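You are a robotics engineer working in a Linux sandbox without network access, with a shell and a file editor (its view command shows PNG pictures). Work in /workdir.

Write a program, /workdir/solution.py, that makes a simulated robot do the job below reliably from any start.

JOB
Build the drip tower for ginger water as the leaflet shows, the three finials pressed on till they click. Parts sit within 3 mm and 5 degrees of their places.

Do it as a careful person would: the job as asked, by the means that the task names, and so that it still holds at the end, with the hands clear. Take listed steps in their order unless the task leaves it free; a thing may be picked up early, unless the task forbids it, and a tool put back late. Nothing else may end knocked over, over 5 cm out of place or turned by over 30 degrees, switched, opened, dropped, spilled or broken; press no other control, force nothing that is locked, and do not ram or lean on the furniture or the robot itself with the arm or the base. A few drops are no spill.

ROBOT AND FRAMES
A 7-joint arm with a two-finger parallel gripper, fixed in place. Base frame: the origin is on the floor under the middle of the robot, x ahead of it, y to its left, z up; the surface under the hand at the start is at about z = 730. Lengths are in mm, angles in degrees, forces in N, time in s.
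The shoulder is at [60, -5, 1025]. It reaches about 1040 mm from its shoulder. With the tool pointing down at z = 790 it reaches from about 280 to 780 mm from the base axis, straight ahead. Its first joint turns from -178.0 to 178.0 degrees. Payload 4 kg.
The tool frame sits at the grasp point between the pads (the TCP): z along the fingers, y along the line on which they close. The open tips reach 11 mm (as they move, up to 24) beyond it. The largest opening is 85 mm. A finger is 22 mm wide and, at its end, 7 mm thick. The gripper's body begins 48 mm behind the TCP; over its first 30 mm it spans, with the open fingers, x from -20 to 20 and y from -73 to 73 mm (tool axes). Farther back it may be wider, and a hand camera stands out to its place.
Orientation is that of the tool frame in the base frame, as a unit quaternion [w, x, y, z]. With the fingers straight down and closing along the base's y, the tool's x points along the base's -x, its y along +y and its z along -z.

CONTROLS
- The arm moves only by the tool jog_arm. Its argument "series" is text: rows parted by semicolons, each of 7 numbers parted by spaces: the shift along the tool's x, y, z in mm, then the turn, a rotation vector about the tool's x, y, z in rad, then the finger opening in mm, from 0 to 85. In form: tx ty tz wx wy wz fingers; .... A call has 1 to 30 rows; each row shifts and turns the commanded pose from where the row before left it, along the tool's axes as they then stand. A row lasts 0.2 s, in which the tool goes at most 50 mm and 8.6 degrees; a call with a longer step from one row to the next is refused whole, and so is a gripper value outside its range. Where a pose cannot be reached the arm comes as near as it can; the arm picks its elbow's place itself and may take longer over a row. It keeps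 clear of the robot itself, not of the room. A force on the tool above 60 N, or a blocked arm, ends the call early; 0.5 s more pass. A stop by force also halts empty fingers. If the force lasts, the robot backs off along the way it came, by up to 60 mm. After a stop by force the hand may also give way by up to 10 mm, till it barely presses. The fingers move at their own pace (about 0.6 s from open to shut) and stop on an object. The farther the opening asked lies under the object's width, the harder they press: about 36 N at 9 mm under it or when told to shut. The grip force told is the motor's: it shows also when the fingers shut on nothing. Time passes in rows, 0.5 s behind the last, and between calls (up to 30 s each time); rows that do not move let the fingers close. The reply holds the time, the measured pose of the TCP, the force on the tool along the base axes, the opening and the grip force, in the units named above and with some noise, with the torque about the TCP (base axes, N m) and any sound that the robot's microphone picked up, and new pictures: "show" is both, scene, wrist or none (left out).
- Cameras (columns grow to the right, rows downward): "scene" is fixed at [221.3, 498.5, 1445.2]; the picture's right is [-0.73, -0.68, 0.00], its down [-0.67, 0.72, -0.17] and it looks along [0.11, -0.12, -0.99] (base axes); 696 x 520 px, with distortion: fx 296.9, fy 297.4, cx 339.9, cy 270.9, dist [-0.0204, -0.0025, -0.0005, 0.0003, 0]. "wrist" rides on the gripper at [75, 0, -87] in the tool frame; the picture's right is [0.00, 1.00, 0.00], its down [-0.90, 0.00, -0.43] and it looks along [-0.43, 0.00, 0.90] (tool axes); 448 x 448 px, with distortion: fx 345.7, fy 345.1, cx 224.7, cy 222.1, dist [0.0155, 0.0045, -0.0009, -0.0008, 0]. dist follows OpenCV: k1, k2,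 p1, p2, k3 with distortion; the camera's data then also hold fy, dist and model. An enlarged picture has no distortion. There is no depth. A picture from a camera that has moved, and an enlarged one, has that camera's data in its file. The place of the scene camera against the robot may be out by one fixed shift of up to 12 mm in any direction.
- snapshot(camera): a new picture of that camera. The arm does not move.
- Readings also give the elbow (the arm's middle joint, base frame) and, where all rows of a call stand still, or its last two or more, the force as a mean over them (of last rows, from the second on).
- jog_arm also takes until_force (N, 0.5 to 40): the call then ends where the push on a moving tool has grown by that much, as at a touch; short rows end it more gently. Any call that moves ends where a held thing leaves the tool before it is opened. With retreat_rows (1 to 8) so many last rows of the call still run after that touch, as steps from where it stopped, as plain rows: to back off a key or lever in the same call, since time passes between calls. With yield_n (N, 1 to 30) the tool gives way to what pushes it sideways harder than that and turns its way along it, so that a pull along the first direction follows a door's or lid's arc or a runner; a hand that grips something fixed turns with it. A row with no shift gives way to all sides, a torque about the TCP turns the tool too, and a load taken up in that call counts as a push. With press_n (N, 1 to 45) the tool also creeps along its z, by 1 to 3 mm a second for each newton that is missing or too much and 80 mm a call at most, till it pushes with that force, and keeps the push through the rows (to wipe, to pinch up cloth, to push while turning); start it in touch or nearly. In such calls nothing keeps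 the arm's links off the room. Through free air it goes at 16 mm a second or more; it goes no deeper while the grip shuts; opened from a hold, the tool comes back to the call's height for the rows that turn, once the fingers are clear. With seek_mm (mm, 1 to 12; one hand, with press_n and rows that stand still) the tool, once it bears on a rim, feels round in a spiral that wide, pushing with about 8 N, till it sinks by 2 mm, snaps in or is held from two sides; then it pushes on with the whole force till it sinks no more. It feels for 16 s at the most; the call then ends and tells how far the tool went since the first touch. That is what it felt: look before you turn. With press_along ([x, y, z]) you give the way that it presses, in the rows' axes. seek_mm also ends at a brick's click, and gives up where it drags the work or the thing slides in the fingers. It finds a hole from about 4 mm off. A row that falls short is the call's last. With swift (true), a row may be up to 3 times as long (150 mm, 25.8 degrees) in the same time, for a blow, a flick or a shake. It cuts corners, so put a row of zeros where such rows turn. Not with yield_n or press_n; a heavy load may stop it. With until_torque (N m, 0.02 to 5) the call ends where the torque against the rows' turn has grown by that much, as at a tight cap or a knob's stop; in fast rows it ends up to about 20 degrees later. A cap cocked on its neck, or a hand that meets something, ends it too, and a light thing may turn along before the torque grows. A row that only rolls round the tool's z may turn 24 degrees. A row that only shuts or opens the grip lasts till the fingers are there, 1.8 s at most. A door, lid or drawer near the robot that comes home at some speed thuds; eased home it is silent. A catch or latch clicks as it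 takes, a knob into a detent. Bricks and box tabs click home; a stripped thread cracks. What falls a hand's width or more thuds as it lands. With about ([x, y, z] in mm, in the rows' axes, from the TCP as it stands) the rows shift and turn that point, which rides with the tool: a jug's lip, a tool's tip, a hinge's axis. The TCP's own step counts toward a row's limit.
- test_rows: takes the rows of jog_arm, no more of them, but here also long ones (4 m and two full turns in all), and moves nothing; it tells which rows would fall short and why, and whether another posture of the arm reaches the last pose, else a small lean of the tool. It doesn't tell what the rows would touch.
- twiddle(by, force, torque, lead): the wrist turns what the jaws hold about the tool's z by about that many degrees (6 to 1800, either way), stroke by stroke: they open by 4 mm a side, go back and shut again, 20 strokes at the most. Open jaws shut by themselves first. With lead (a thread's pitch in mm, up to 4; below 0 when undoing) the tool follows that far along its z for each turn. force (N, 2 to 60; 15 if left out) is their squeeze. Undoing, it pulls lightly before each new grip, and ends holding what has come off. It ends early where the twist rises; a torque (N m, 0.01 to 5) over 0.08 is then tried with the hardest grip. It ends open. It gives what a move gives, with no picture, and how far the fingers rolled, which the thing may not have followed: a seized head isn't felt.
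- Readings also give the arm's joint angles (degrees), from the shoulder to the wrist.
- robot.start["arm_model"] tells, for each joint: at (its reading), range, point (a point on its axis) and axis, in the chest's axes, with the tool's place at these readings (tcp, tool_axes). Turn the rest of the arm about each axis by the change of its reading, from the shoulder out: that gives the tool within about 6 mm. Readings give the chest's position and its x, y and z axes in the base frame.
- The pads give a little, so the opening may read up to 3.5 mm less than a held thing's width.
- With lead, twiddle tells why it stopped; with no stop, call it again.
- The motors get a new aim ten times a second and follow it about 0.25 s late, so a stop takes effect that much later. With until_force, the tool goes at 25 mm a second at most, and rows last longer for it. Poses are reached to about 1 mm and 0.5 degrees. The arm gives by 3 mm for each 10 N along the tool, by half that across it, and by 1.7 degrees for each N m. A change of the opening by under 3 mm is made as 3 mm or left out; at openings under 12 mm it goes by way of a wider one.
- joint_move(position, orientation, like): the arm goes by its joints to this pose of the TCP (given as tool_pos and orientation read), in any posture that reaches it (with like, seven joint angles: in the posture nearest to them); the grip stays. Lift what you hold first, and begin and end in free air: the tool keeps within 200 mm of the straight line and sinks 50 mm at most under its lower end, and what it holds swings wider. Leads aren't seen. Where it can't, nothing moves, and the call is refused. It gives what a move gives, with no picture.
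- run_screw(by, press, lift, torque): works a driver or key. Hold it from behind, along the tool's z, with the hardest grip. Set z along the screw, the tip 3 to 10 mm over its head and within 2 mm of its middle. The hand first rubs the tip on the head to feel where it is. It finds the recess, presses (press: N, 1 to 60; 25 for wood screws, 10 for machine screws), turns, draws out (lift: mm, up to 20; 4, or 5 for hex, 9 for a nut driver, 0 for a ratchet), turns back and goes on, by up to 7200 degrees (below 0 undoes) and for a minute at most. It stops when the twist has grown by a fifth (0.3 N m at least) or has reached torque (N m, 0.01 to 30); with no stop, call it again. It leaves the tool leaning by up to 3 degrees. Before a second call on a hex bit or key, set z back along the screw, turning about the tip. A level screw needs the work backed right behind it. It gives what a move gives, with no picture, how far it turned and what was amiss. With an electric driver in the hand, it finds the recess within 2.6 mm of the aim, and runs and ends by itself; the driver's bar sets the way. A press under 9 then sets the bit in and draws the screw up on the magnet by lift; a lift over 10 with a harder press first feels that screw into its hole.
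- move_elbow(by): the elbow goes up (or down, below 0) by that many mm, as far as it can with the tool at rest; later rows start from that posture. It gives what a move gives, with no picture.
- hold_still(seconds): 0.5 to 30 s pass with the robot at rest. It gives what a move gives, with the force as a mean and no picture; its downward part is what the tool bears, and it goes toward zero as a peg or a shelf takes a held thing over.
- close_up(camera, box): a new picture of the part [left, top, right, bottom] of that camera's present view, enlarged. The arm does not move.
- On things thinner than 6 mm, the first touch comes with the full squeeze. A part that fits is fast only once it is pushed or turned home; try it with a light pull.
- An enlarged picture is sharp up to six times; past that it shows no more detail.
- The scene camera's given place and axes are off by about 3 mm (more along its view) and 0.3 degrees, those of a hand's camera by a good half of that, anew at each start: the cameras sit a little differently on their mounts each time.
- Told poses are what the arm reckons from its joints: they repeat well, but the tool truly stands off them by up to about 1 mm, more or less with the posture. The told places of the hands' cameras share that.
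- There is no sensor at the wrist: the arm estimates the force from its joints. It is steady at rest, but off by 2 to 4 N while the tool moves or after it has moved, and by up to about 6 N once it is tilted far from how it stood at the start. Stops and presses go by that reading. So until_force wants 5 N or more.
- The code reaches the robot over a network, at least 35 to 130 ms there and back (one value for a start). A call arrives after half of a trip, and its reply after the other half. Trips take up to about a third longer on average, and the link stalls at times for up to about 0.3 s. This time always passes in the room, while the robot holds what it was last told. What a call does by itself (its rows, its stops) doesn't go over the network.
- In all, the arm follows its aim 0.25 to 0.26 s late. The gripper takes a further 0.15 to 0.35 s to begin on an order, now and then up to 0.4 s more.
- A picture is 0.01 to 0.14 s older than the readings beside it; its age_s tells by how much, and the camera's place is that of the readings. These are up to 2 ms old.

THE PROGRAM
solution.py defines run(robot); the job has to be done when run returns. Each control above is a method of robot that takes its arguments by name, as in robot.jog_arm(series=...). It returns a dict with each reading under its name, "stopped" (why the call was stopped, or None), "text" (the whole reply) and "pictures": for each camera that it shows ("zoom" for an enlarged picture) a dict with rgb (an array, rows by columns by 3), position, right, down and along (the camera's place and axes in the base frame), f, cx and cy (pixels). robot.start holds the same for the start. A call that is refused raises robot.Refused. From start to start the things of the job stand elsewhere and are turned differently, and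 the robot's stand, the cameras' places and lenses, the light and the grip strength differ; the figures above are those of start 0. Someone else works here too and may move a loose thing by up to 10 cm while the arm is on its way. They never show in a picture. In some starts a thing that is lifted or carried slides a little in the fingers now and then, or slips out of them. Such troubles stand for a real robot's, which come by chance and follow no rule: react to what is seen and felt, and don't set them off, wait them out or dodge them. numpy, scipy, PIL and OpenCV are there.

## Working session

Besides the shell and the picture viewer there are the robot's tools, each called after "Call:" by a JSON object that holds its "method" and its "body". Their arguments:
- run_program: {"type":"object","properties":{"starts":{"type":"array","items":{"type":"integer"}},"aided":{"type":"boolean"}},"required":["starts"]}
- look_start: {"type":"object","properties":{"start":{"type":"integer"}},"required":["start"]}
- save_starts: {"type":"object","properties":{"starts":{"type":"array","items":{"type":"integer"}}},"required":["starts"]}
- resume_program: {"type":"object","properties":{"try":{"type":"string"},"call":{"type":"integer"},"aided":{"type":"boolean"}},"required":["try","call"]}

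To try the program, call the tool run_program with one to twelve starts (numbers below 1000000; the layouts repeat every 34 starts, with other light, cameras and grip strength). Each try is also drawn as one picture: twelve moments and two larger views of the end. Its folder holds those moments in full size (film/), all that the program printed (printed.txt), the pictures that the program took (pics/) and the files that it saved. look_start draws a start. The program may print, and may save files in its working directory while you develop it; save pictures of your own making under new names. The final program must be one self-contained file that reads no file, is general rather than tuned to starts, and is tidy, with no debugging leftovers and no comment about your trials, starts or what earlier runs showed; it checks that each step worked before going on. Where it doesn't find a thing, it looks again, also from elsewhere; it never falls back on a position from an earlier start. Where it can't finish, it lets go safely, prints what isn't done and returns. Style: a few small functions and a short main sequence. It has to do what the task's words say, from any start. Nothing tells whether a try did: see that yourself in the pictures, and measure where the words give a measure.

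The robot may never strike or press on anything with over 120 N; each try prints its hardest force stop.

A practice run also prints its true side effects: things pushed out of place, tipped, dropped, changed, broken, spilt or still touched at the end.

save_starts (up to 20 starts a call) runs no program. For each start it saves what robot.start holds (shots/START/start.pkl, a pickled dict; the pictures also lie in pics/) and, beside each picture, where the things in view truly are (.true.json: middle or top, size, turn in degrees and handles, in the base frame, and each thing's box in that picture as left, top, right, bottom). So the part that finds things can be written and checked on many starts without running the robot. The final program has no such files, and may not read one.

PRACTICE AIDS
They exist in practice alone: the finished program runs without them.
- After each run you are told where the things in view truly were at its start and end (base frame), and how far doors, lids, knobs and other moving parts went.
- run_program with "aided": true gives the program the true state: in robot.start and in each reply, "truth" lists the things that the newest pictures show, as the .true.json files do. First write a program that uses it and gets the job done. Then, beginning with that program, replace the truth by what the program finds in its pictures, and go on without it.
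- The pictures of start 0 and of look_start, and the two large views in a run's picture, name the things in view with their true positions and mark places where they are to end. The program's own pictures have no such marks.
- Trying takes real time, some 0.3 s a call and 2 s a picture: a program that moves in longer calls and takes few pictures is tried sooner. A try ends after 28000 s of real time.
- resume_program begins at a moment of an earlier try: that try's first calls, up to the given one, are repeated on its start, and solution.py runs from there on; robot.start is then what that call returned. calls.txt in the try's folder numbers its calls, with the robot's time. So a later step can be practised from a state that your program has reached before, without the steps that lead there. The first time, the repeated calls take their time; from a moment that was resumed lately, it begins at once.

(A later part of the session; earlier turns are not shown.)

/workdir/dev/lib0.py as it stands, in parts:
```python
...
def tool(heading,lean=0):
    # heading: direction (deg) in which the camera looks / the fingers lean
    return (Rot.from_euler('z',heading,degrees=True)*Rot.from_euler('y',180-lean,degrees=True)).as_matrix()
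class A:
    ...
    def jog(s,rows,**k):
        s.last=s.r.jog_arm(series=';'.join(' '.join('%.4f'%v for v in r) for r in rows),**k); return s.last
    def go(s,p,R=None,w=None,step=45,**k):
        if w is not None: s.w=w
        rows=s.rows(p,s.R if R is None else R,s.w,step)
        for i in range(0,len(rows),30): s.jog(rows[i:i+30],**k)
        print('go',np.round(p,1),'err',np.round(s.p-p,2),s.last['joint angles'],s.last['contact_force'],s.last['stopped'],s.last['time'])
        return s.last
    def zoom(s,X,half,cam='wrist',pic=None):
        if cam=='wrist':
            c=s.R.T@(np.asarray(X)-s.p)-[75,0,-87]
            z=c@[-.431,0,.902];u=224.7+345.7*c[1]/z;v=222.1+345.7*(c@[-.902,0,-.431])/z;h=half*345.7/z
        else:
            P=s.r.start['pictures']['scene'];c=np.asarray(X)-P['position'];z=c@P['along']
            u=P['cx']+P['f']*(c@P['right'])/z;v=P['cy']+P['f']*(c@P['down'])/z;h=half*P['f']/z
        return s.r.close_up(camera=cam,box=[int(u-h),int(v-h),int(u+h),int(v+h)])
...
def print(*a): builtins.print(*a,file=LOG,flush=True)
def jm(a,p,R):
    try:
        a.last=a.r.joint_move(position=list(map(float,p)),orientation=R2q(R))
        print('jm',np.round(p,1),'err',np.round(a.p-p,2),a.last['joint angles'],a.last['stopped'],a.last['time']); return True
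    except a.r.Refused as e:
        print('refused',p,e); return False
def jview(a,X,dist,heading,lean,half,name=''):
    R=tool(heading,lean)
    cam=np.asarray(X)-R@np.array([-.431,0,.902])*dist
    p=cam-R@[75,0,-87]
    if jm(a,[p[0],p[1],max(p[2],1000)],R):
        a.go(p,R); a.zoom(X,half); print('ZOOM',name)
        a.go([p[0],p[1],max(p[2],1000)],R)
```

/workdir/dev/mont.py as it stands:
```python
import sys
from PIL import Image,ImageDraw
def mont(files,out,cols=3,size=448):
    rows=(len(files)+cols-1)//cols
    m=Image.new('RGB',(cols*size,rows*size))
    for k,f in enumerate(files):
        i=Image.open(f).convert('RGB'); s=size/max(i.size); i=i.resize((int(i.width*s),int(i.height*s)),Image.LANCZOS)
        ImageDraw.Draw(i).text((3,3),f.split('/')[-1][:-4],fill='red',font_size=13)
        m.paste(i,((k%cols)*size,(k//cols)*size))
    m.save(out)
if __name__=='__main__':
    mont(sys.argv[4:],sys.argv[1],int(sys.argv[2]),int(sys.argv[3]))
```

View /workdir/v/a.png

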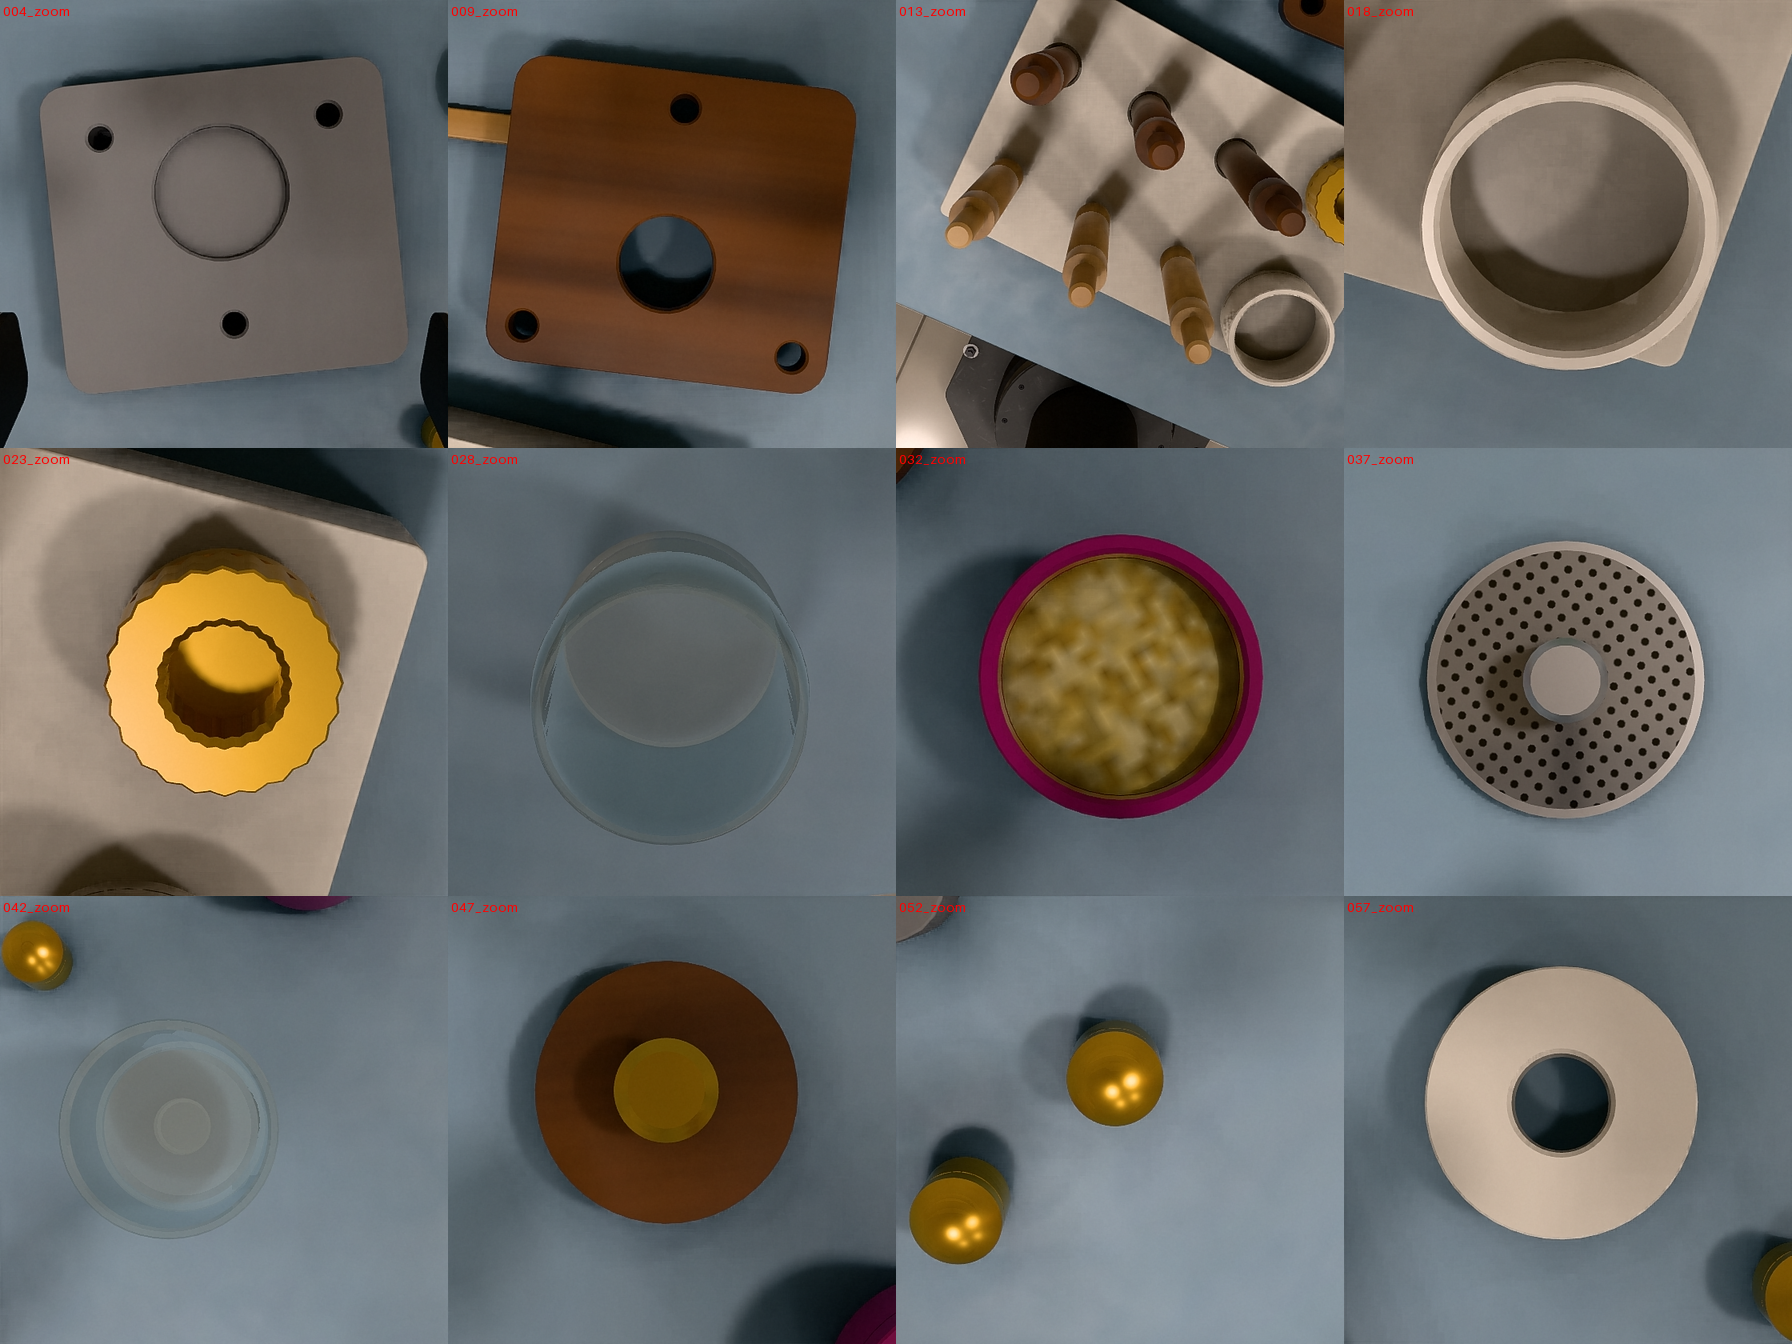

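```bash
cd /workdir; cat > dev/e3.py <<'E'
def run(robot):
    a=A(robot)
    for n,X,h,d,hd,ln in [('pale',(176,514,830),65,230,10,35),('dark',(290,484,835),70,250,110,25),('funnel',(283,395,780),40,200,60,40),('valve',(339,447,775),40,220,90,35),('carafe',(381,267,761),50,200,20,35),('ginger',(714,95,747),40,230,-20,40),('cumin',(803,-49,743),40,240,-10,40),('filter',(684,-52,738),30,230,0,40),
      ('tank',(612,108,765),55,230,0,40),('lid',(760,170,740),40,300,18,40),('fin',(503,178,742),25,230,10,40),('base',(536,329,745),90,300,30,35)]:
        jview(a,X,d,hd,ln,h,n)
E
cat dev/lib0.py dev/e3.py > solution.py
```

```text
(no output)
```

Call:
{"method": "run_program", "body": {"starts": [5]}}

```text
start 5: the program ran to its end; ended at 105 s after 48 calls; force stops 0; side effects: none; picture: runs/007_start5/film.png
truly, at the start (base frame, mm): tower base middle [536.0, 329.0, 741.0], turned 131.0 degrees; pale post middle [176.0, 514.0, 811.0], turned -47.0 degrees; dark post middle [222.0, 556.0, 814.0], turned -47.0 degrees; pale post middle [211.0, 477.0, 811.0], turned -47.0 degrees; dark post middle [256.0, 520.0, 814.0], turned -47.0 degrees; pale post middle [245.0, 441.0, 811.0], turned -47.0 degrees; dark post middle [290.0, 484.0, 814.0], turned -47.0 degrees; tower deck middle [273.0, 714.0, 746.0], turned 172.0 degrees; tower deck middle [418.0, 545.0, 748.0], turned -40.0 degrees; ginger basket middle [714.0, 95.0, 747.0], turned 38.0 degrees; cumin basket middle [803.0, -49.0, 743.0], turned 127.0 degrees; lemon peel basket middle [763.0, 335.0, 743.0], turned -4.0 degrees; carafe middle [381.0, 267.0, 761.0], turned 77.0 degrees; drip funnel middle [283.0, 395.0, 764.0], turned -47.0 degrees; filter disc middle [684.0,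 -52.0, 738.0], turned 122.0 degrees; drip valve middle [339.0, 447.0, 760.0], turned -47.0 degrees
truly, at the end (base frame, mm): tower base middle [536.0, 329.0, 741.0], turned 131.0 degrees; pale post middle [176.0, 514.0, 811.0], turned -47.0 degrees; dark post middle [222.0, 556.0, 814.0], turned -47.0 degrees; pale post middle [211.0, 477.0, 811.0], turned -47.0 degrees; dark post middle [256.0, 520.0, 814.0], turned -47.0 degrees; pale post middle [245.0, 441.0, 811.0], turned -47.0 degrees; dark post middle [290.0, 484.0, 814.0], turned -47.0 degrees; tower deck middle [273.0, 714.0, 746.0], turned 172.0 degrees; tower deck middle [418.0, 545.0, 748.0], turned -40.0 degrees; ginger basket middle [714.0, 95.0, 747.0], turned 38.0 degrees; cumin basket middle [803.0, -49.0, 743.0], turned 127.0 degrees; lemon peel basket middle [763.0, 335.0, 743.0], turned -4.0 degrees; carafe middle [381.0, 267.0, 761.0], turned 77.0 degrees; drip funnel middle [283.0, 395.0, 764.0], turned -47.0 degrees; filter disc middle [684.0, -52.0, 738.0], turned 122.0 degrees; drip valve middle [339.0, 447.0, 760.0], turned -47.0 degrees
```

```bash
cd /workdir; grep -c refused runs/007_start5/log.txt; cat > dev/util.py <<'E'
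import json,glob,numpy as np,cv2
from PIL import Image,ImageDraw
def load(f):
    f=f.replace('.png','').replace('.json','')
    d={k:np.array(v) if isinstance(v,list) else v for k,v in json.load(open(f+'.json')).items()}
    d['rgb']=np.array(Image.open(f+'.png').convert('RGB')); return d
def proj(p,X):
    d=np.asarray(X,float)-p['position']
    z=d@p['along'];x=d@p['right']/z;y=d@p['down']/z
    if 'dist' in p:
        k1,k2,p1,p2,k3=p['dist'];r=x*x+y*y;f=1+k1*r+k2*r*r+k3*r**3
        x,y=x*f+2*p1*x*y+p2*(r+2*x*x),y*f+p1*(r+2*y*y)+2*p2*x*y
    return np.stack([x*p['f']+p['cx'],y*p.get('fy',p['f'])+p['cy']],-1)
def plane(p,O,u,v,ur,vr,s,grid=10,gain=1.0):
    i,j=np.meshgrid(np.arange(int((ur[1]-ur[0])*s)),np.arange(int((vr[1]-vr[0])*s)))
    X=np.array(O)+(ur[0]+i/s)[...,None]*u+(vr[1]-j/s)[...,None]*v
    im=cv2.remap(p['rgb'],proj(p,X).astype('f4'),None,cv2.INTER_CUBIC)
    im=Image.fromarray((255*(im/255.)**(1/gain)).astype('u1')); D=ImageDraw.Draw(im,'RGBA')
    for a in range(int(np.ceil(ur[0]/grid))*grid,int(ur[1]),grid):
        D.line([(a-ur[0])*s,0,(a-ur[0])*s,im.height],fill=(255,255,255,60)); D.text(((a-ur[0])*s+2,0),str(a),fill='red')
    for a in range(int(np.ceil(vr[0]/grid))*grid,int(vr[1]),grid):
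        D.line([0,(vr[1]-a)*s,im.width,(vr[1]-a)*s],fill=(255,255,255,60)); D.text((0,(vr[1]-a)*s-10),str(a),fill='red')
    return im
def side(p,O,ur,vr,s,**k):
    d=np.array(O)-p['position']; u=np.array([d[1],-d[0],0]); u/=np.linalg.norm(u)
    return plane(p,O,u,np.array([0,0,1.]),ur,vr,s,**k)
def hcat(ims,out,W=1800):
    x=y=h=0;pos=[]
    for i in ims:
        if x+i.width>W: x=0;y+=h;h=0
        pos.append((x,y));x+=i.width+4;h=max(h,i.height+4)
    m=Image.new('RGB',(max(p[0]+i.width for p,i in zip(pos,ims)),y+h))
    for p,i in zip(pos,ims): m.paste(i,p)
    m.save(out)
E
cd dev; python3 - <<'E'
from util import *
F=sorted(glob.glob('../runs/007_start5/pics/*zoom.png')); print(len(F))
P=[load(f) for f in F]
ims=[side(P[0],(176,514,750),(-20,20),(0,130),6,gain=1.3),side(P[1],(290,484,742),(-20,20),(20,150),6,gain=1.8),side(P[2],(283,395,736),(-35,35),(10,75),7),side(P[3],(339,447,736),(-30,30),(10,65),7,gain=1.3),
side(P[4],(381,267,730),(-35,35),(-15,80),5),side(P[5],(714,95,730),(-32,32),(-12,48),6,gain=1.4),side(P[6],(803,-49,730),(-32,32),(-12,40),6,gain=1.4),side(P[7],(684,-52,730),(-25,25),(-10,25),8),
side(P[8],(612,108,730),(-40,40),(-10,90),5),side(P[9],(760,170,730),(-35,35),(-12,40),6,gain=1.5),side(P[10],(503,178,730),(-20,20),(-8,32),8,gain=1.3)]
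hcat(ims,'../v/a.png')
E
```

```text
0
12
```

View /workdir/v/a.png

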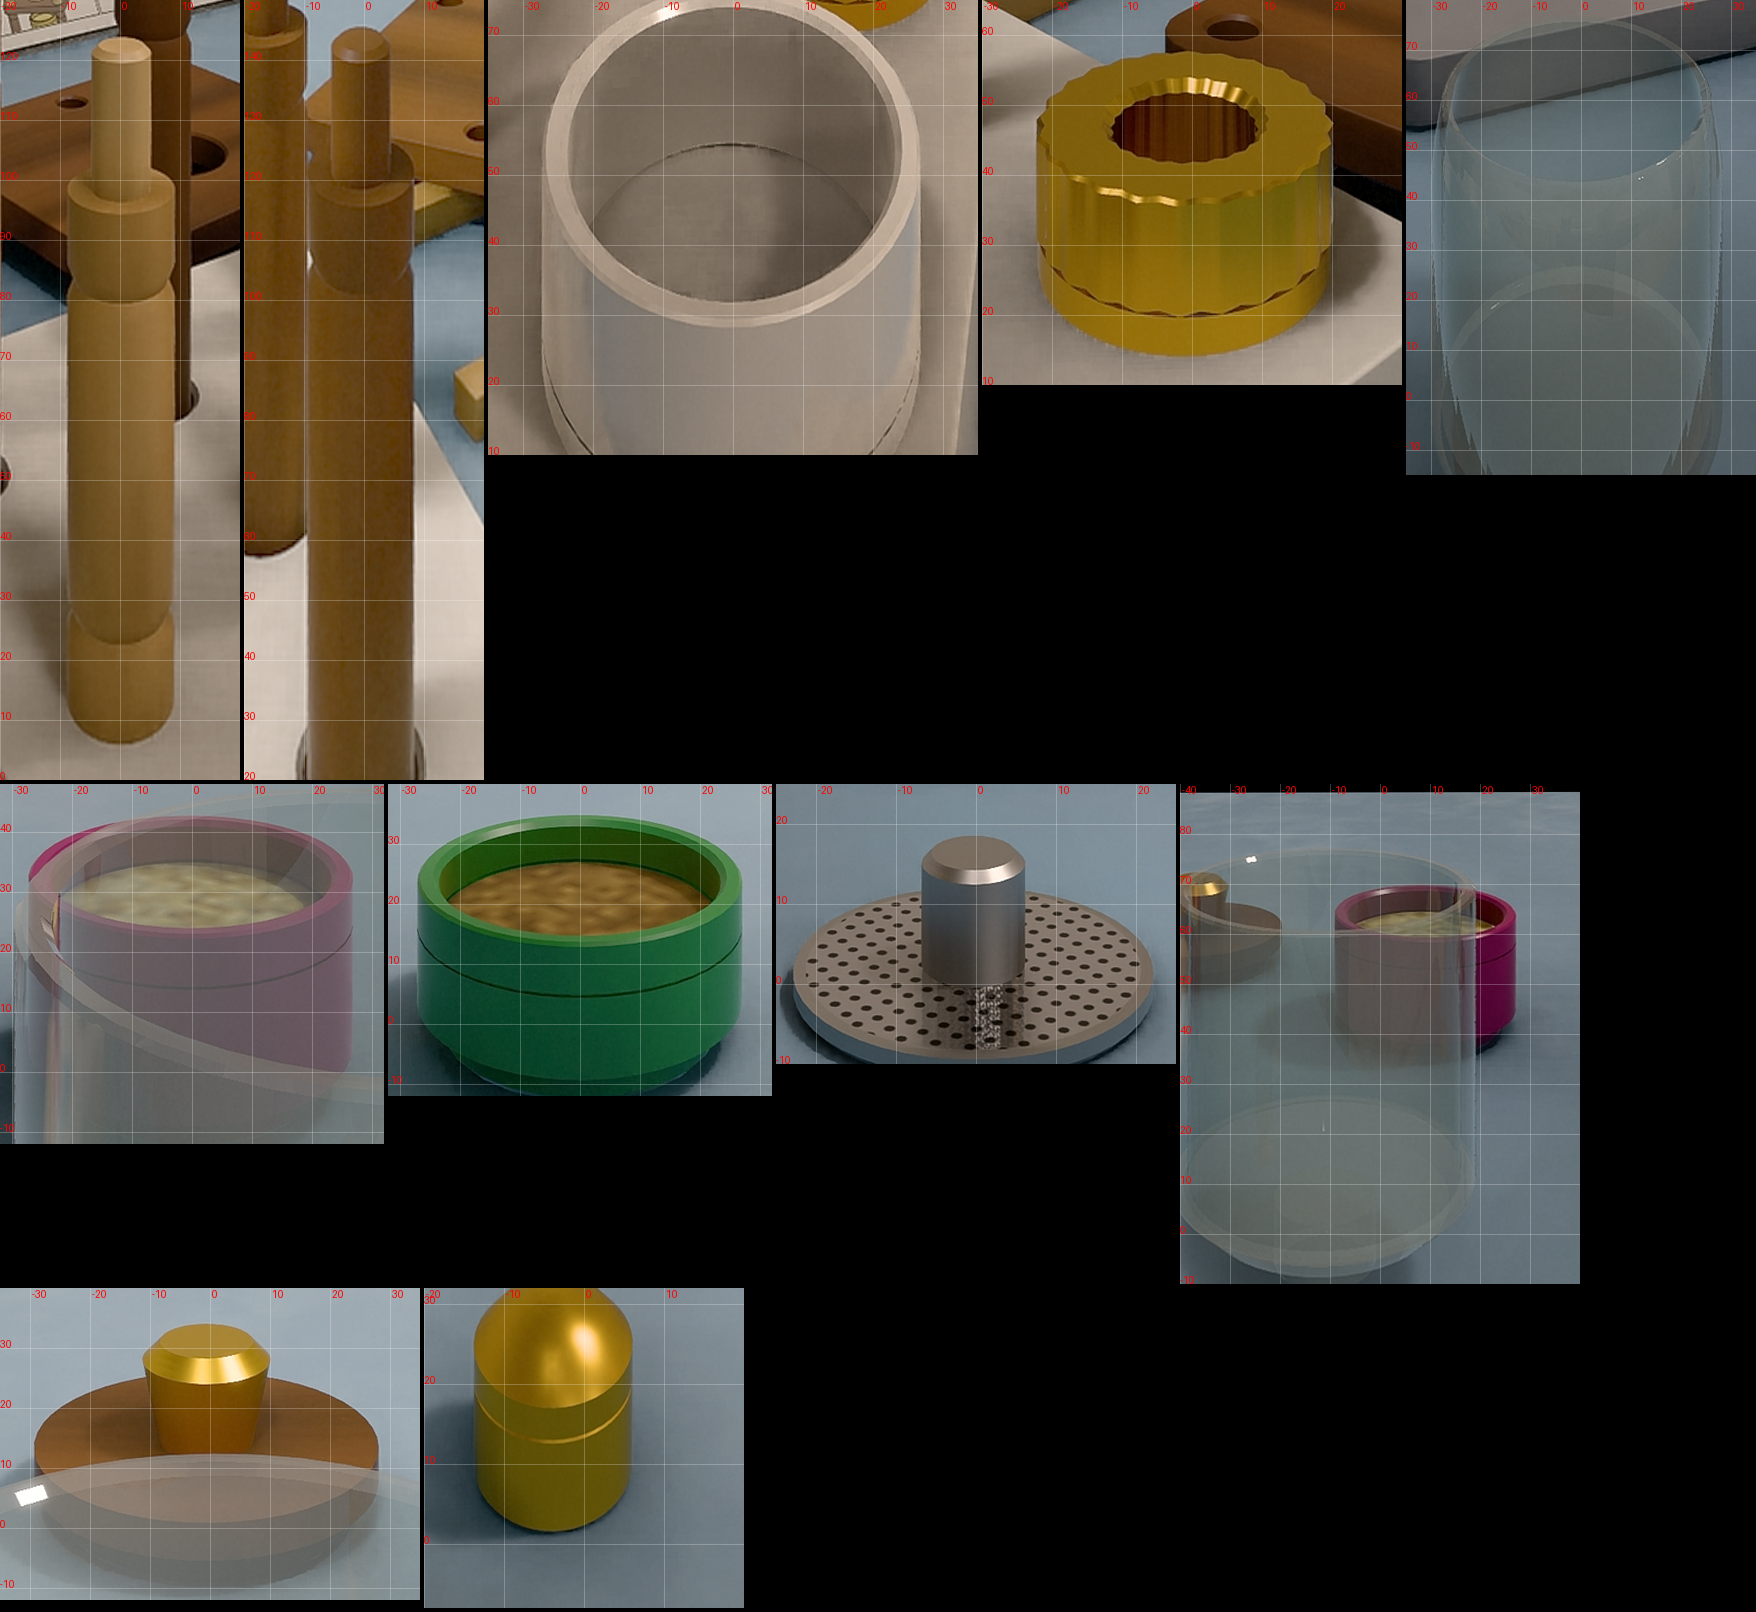

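```bash
cd /workdir/dev; python3 - <<'E'
from util import *
F=sorted(glob.glob('../runs/006_start5/pics/*zoom.png'))
P=[load(f) for f in F]
def back(p,u,v,z):
    d=p['along']+p['right']*(u-p['cx'])/p['f']+p['down']*(v-p['cy'])/p['f']; return np.round(p['position']+d*(z-p['position'][2])/d[2],1)
print('tank',back(P[8],169,233,800),back(P[8],279,233,800),back(P[8],182,230,738))
print('lid',back(P[9],218,194,760),back(P[9],218,196,742))
print('fin',back(P[10],219,182,752),back(P[10],60,322,752))
print('ginger',back(P[6],225,228,764),'filter',back(P[7],222,232,747),'funnel',back(P[3],226,226,792),'valve',back(P[4],224,234,784),'carafe',back(P[5],222,256,792))
def ax(a): a=np.radians(a); return np.array([np.cos(a),np.sin(a),0]),np.array([-np.sin(a),np.cos(a),0])
hcat([plane(P[0],(536,329,752),*ax(131),(-82,82),(-75,75),5.5),plane(P[1],(418,545,754),*ax(-40),(-70,70),(-64,64),6,gain=1.4)],'../v/a.png')
E
cat > e4.py <<'E'
def run(robot):
    a=A(robot)
    S=robot.start['pictures']['scene']
    for n,X,w,ln,out in [('pale',(176,514,835),40,0,35),('dark',(222,556,850),40,0,45),('funnel',(283,395,800),75,0,35),('valve',(339,447,795),65,0,35),('carafe',(381,267,785),80,0,20),('ginger',(714,95,766),75,0,20),
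        ('tank',(610,118,795),80,0,35),('lid',(761,170,770),45,15,25),('fin',(503,182,762),40,0,20)]:
        X=np.array(X,float)
        hd=np.degrees(np.arctan2(X[1],X[0]-60))
        R=tool(hd+180,-ln)
        a.w=w
        jm(a,X+[0,0,1000-X[2]],R); a.go(X+[0,0,60],R); a.go(X,R); a.go(X,R)
        a.jog([[0,0,0,0,0,0,0]]); a.w=0; print(n,a.last['width'],a.last['gripper_force'],a.last['contact_force'])
        a.go(X+[0,0,1000-X[2]],R); print(n,a.last['width'])
        C=S['position']+S['along']*230
        for l2 in (90,125):
            R2=tool(60,l2+ln)
            Rv=tool(60+180,-(l2+ln))
            d=tool(60,l2)[:,2]
            if jm(a,C-d*out,Rv):
                a.zoom(C,60,'scene')
        jm(a,X+[0,0,1000-X[2]],R); a.go(X+[0,0,60],R); a.go(X+[0,0,20],R); a.go(X+[0,0,20],R);a.go(X,R,step=5,until_force=10)
        a.jog([[0,0,0,0,0,0,w]]); a.w=w; a.go(X+[0,0,1000-X[2]],R)
E
cat lib0.py e4.py > ../solution.py
```

```text
tank [602.  119.2 800. ] [607.6  90.9 800. ] [602.2 119.6 738. ]
lid [764.7 172.7 760. ] [764.8 172.8 742. ]
fin [513.5 184.1 752. ] [471.9 204.6 752. ]
ginger [712.7  95.6 764. ] filter [682.4 -50.8 747. ] funnel [283.1 395.8 792. ] valve [337.4 447.8 784. ] carafe [381.8 269.7 792. ]
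```

View /workdir/v/a.png

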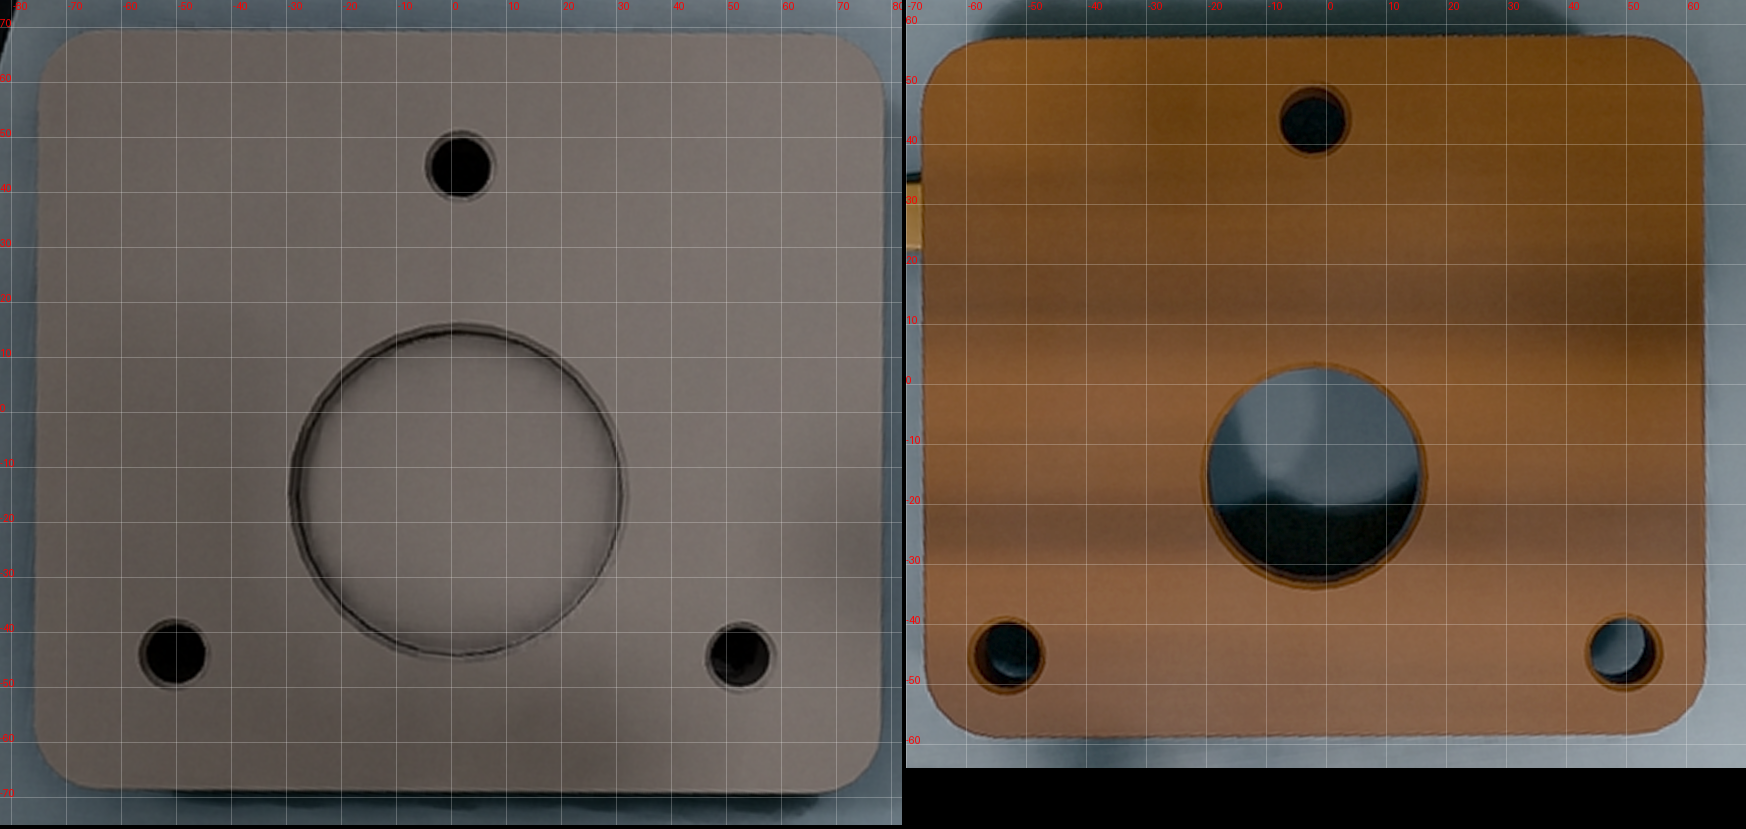

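```bash
cd /workdir/dev; sed -i "s/(610,118,795)/(603.5,118.5,795)/; s/(761,170,770)/(766,172,770)/; s/(503,182,762)/(515,183.5,762)/" e4.py; cat lib0.py e4.py > ../solution.py
```

```text
(no output)
```

Call:
{"method": "run_program", "body": {"starts": [5]}}

```text
start 5: the program ran to its end; ended at 180 s after 135 calls; force stops 2, the hardest at 81 N; side effects: none; picture: runs/008_start5/film.png
truly, at the start (base frame, mm): tower base middle [536.0, 329.0, 741.0], turned 131.0 degrees; pale post middle [176.0, 514.0, 811.0], turned -47.0 degrees; dark post middle [222.0, 556.0, 814.0], turned -47.0 degrees; pale post middle [211.0, 477.0, 811.0], turned -47.0 degrees; dark post middle [256.0, 520.0, 814.0], turned -47.0 degrees; pale post middle [245.0, 441.0, 811.0], turned -47.0 degrees; dark post middle [290.0, 484.0, 814.0], turned -47.0 degrees; tower deck middle [273.0, 714.0, 746.0], turned 172.0 degrees; tower deck middle [418.0, 545.0, 748.0], turned -40.0 degrees; ginger basket middle [714.0, 95.0, 747.0], turned 38.0 degrees; cumin basket middle [803.0, -49.0, 743.0], turned 127.0 degrees; lemon peel basket middle [763.0, 335.0, 743.0], turned -4.0 degrees; carafe middle [381.0, 267.0, 761.0], turned 77.0 degrees; drip funnel middle [283.0, 395.0, 764.0], turned -47.0 degrees; filter disc middle [684.0, -52.0, 738.0], turned 122.0 degrees; drip valve middle [339.0, 447.0, 760.0], turned -47.0 degrees
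truly, at the end (base frame, mm): tower base middle [536.0, 329.0, 741.0], turned 131.0 degrees; pale post middle [173.0, 513.0, 811.0], turned -46.0 degrees; dark post middle [218.0, 556.0, 814.0], turned -45.0 degrees; pale post middle [208.0, 477.0, 811.0], turned -46.0 degrees; dark post middle [252.0, 520.0, 814.0], turned -46.0 degrees; pale post middle [243.0, 441.0, 811.0], turned -45.0 degrees; dark post middle [287.0, 484.0, 814.0], turned -46.0 degrees; tower deck middle [273.0, 714.0, 746.0], turned 172.0 degrees; tower deck middle [418.0, 545.0, 748.0], turned -40.0 degrees; ginger basket middle [714.0, 95.0, 747.0], turned 38.0 degrees; cumin basket middle [803.0, -49.0, 743.0], turned 127.0 degrees; lemon peel basket middle [763.0, 335.0, 743.0], turned -4.0 degrees; carafe middle [380.0, 265.0, 761.0], turned 78.0 degrees; drip funnel middle [282.0, 396.0, 764.0], turned -46.0 degrees; filter disc middle [684.0, -52.0, 738.0], turned 122.0 degrees; drip valve middle [336.0, 449.0, 760.0], turned -46.0 degrees
```

```bash
cd /workdir; grep -v -E "^(go|jm).*None" runs/008_start5/log.txt | cut -c1-170; python3 dev/mont.py v/a.png 5 380 runs/008_start5/pics/*_zoom.png
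```

```text
pale 18.0 36.7 [0.5, -0.6, 0.1]
pale 18.0
refused [ 350.103       433.82611087 1059.323     ] it found no way there; nothing moved
refused [ 353.26783922  439.3077732  1039.24782473] it found no way there; nothing moved
dark 18.0 37.0 [-0.5, -1.6, 0.4]
dark 18.0
refused [ 345.103       425.16585683 1059.323     ] it found no way there; nothing moved
refused [ 349.172079    432.2137084  1033.51206036] it found no way there; nothing moved
funnel 53.6 36.6 [0.3, -1.3, 2.9]
funnel 53.6
refused [ 350.103       433.82611087 1059.323     ] it found no way there; nothing moved
refused [ 353.26783922  439.3077732  1039.24782473] it found no way there; nothing moved
go [339. 447. 795.] err [ 6.  15.5 56.1] [50.6, 40.6, -7.3, 86.2, -1.0, 49.9, 2.6] [-0.2, 1.0, -1.5] stopped in row 2: the force on the tool passed its limit at 81 N (the
valve 29.5 0.1 [-0.8, 0.1, 0.6]
valve 0.0
refused [ 350.103       433.82611087 1059.323     ] it found no way there; nothing moved
refused [ 353.26783922  439.3077732  1039.24782473] it found no way there; nothing moved
go [339. 447. 795.] err [ 0.1  0.9 12.9] [54.8, 44.3, -5.2, 87.6, 4.8, 48.1, -3.7] [-0.2, -0.4, 0.7] stopped in row 4: the force on the tool changed by as much as was ask
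carafe 55.6 36.8 [0.4, -0.7, 0.4]
carafe 55.6
refused [ 357.603       446.81649192 1059.323     ] it found no way there; nothing moved
refused [ 359.41147956  449.9488704  1047.85147127] it found no way there; nothing moved
ginger 53.6 37.0 [-0.1, -1.0, 0.8]
ginger 53.6
refused [ 357.603       446.81649192 1059.323     ] it found no way there; nothing moved
refused [ 359.41147956  449.9488704  1047.85147127] it found no way there; nothing moved
tank 58.0 36.5 [0.1, -0.4, -0.5]
tank 58.0
refused [ 350.103       433.82611087 1059.323     ] it found no way there; nothing moved
refused [ 353.26783922  439.3077732  1039.24782473] it found no way there; nothing moved
lid 21.6 36.9 [0.5, -1.0, -0.3]
lid 21.6
refused [ 355.103       442.48636491 1059.323     ] it found no way there; nothing moved
refused [ 357.36359945  446.401838   1044.98358909] it found no way there; nothing moved
fin 20.9 36.9 [0.2, -0.9, 1.8]
fin 20.9
refused [ 357.603       446.81649192 1059.323     ] it found no way there; nothing moved
refused [ 359.41147956  449.9488704  1047.85147127] it found no way there; nothing movedTraceback (most recent call last):
  File "/workdir/dev/mont.py", line 12, in <module>
    mont(sys.argv[4:],sys.argv[1],int(sys.argv[2]),int(sys.argv[3]))
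    ~~~~^^^^^^^^^^^^^^^^^^^^^^^^^^^^^^^^^^^^^^^^^^^^^^^^^^^^^^^^^^^^
  File "/workdir/dev/mont.py", line 7, in mont
    i=Image.open(f).convert('RGB'); s=size/max(i.size); i=i.resize((int(i.width*s),int(i.height*s)),Image.LANCZOS)
      ~~~~~~~~~~^^^
    fp = builtins.open(filename, "rb")
FileNotFoundError: [Errno 2] No such file or directory: 'runs/008_start5/pics/*_zoom.png'
```

View /workdir/v/a.png

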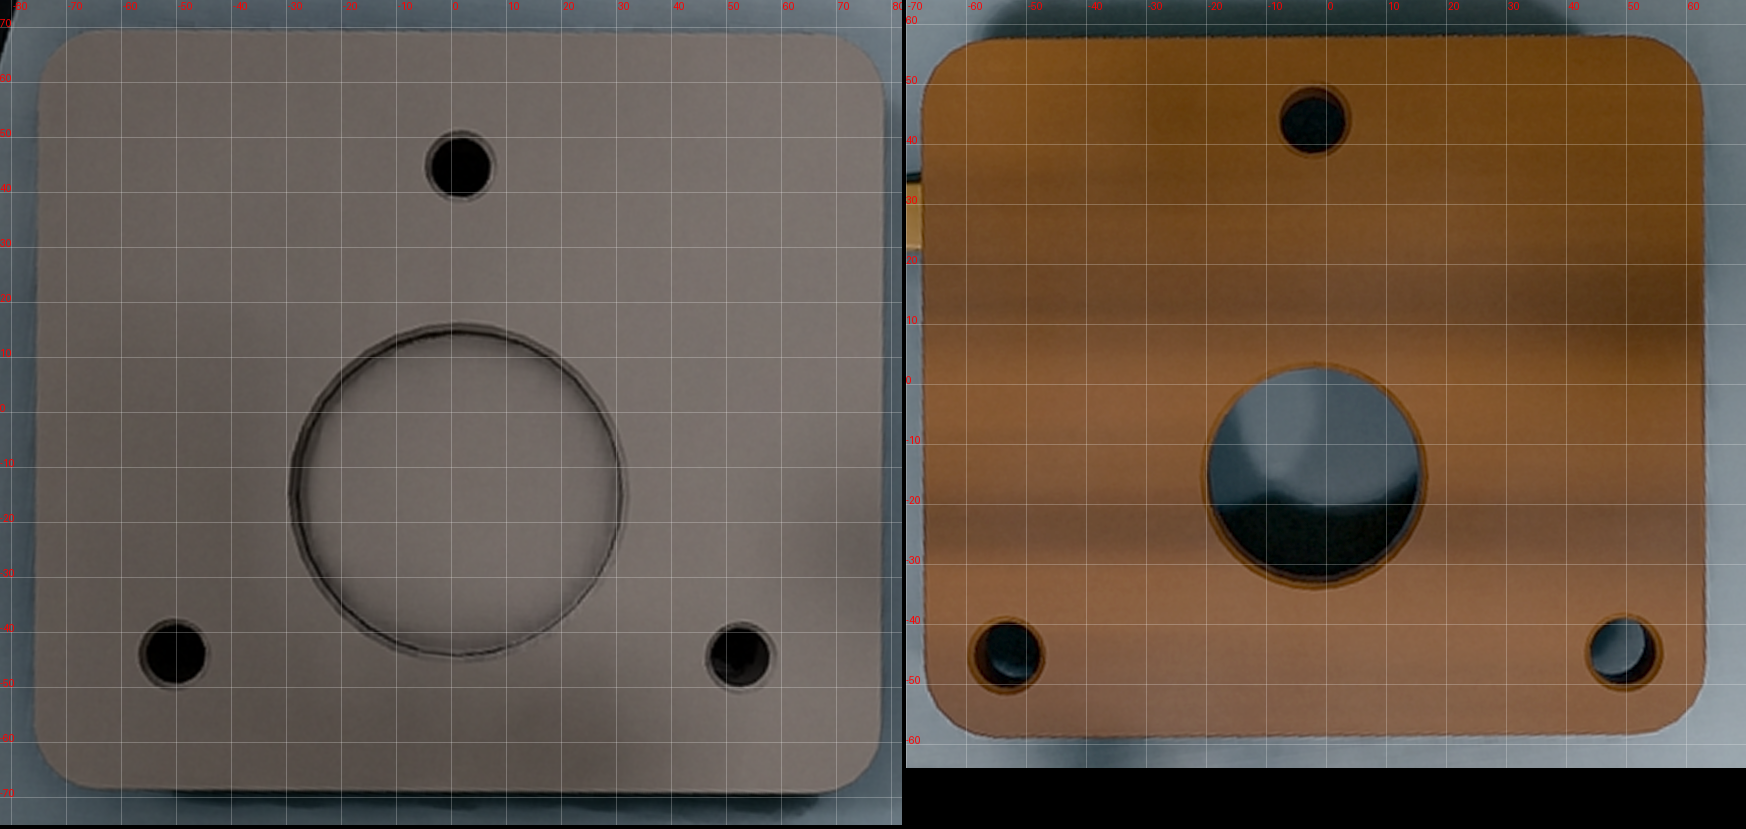

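```bash
cd /workdir/dev; python3 - <<'E'
s=open('e4.py').read()
a=s.index("        for l2 in"); b=s.index("        jm(a,X+[0,0,1000-X[2]],R); a.go(X+[0,0,60],R); a.go(X+[0,0,20]")
s=s[:a]+'''        R0=tool(240,0); a.go(C,R0)
        for l2 in (90,125):
            Rs=Rot.from_rotvec(np.radians(l2)*np.array([.5,.866,0])).as_matrix()@R0
            a.go(C-Rs[:,2]*out,Rs); a.zoom(C,50 if 'p' not in n and n!='dark' else 70,'scene')
        a.go(C,R0)
'''+s[b:]
s=s.replace("R=tool(hd+180,-ln)","R=tool(hd+180,-ln) if n!='valve' else tool(133+0,0)")
s=s.replace("('pale',(176,514,835),40,0,35),('dark',(222,556,850),40,0,45)","('pale',(176,514,845),40,0,35),('dark',(222,556,860),40,0,55)").replace("('funnel',(283,395,800),75,0,35),('valve',(339,447,795),65,0,35),","('funnel',(283,395,800),75,0,35),")
s=s.replace("('fin',(515,183.5,762),40,0,20)","('fin',(515,183.5,769),40,0,20)").replace("('lid',(766,172,770),45,15,25)","('lid',(766,172,772),45,15,25)")
open('e4.py','w').write(s)
E
cat lib0.py e4.py > ../solution.py; rm ../v/a.png
```

```text
(no output)
```

Call:
{"method": "run_program", "body": {"starts": [5]}}

```text
start 5: the program ran to its end; ended at 265 s after 152 calls; force stops 0; side effects: none; picture: runs/009_start5/film.png
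truly, at the start (base frame, mm): tower base middle [536.0, 329.0, 741.0], turned 131.0 degrees; pale post middle [176.0, 514.0, 811.0], turned -47.0 degrees; dark post middle [222.0, 556.0, 814.0], turned -47.0 degrees; pale post middle [211.0, 477.0, 811.0], turned -47.0 degrees; dark post middle [256.0, 520.0, 814.0], turned -47.0 degrees; pale post middle [245.0, 441.0, 811.0], turned -47.0 degrees; dark post middle [290.0, 484.0, 814.0], turned -47.0 degrees; tower deck middle [273.0, 714.0, 746.0], turned 172.0 degrees; tower deck middle [418.0, 545.0, 748.0], turned -40.0 degrees; ginger basket middle [714.0, 95.0, 747.0], turned 38.0 degrees; cumin basket middle [803.0, -49.0, 743.0], turned 127.0 degrees; lemon peel basket middle [763.0, 335.0, 743.0], turned -4.0 degrees; carafe middle [381.0, 267.0, 761.0], turned 77.0 degrees; drip funnel middle [283.0, 395.0, 764.0], turned -47.0 degrees; filter disc middle [684.0, -52.0, 738.0], turned 122.0 degrees; drip valve middle [339.0, 447.0, 760.0], turned -47.0 degrees
truly, at the end (base frame, mm): tower base middle [536.0, 329.0, 741.0], turned 131.0 degrees; pale post middle [176.0, 514.0, 811.0], turned -47.0 degrees; dark post middle [222.0, 556.0, 814.0], turned -46.0 degrees; pale post middle [211.0, 477.0, 811.0], turned -47.0 degrees; dark post middle [256.0, 520.0, 814.0], turned -47.0 degrees; pale post middle [245.0, 441.0, 811.0], turned -47.0 degrees; dark post middle [290.0, 483.0, 814.0], turned -47.0 degrees; tower deck middle [273.0, 714.0, 746.0], turned 172.0 degrees; tower deck middle [418.0, 545.0, 748.0], turned -40.0 degrees; ginger basket middle [715.0, 94.0, 747.0], turned 38.0 degrees; cumin basket middle [803.0, -49.0, 743.0], turned 127.0 degrees; lemon peel basket middle [763.0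, 335.0, 743.0], turned -4.0 degrees; carafe middle [381.0, 267.0, 761.0], turned 77.0 degrees; drip funnel middle [283.0, 395.0, 764.0], turned -47.0 degrees; filter disc middle [684.0, -52.0, 738.0], turned 122.0 degrees; drip valve middle [339.0, 447.0, 760.0], turned -47.0 degrees
```

```bash
cd /workdir; grep -v -E "^(go|jm).*None" runs/009_start5/log.txt | cut -c1-170 | grep -v "^[a-z]* [0-9.]*$"; python3 dev/mont.py v/a.png 4 440 runs/009_start5/pics/*_zoom.png
```

```text
pale 18.0 37.0 [1.3, -0.6, -1.7]
dark 18.0 36.8 [0.2, 1.1, 0.7]
funnel 53.6 36.6 [0.3, -1.3, 0.4]
carafe 55.6 36.5 [0.9, -0.7, 0.4]
ginger 54.0 36.6 [-0.1, -2.0, 0.3]
tank 58.0 36.5 [0.1, -2.0, 0.7]
lid 21.6 36.9 [0.6, -0.2, 0.6]
fin 0.0 26.8 [0.0, -1.1, 10.1]
go [ 515.   183.5 1000. ] err [  -0.9   -0.4 -138.7] [18.9, 35.6, -4.5, 93.2, 3.4, 51.2, -2.8] [-0.3, -1.2, 0.5] stopped in row 3: the held thing left the tool; the comma
go [515.  183.5 769. ] err [-0.2  0.1  6.4] [23.4, 43.7, 2.4, 97.1, -2.5, 39.0, 2.6] [0.5, -1.3, 1.3] stopped in row 5: the force on the tool changed by as much as was as
```

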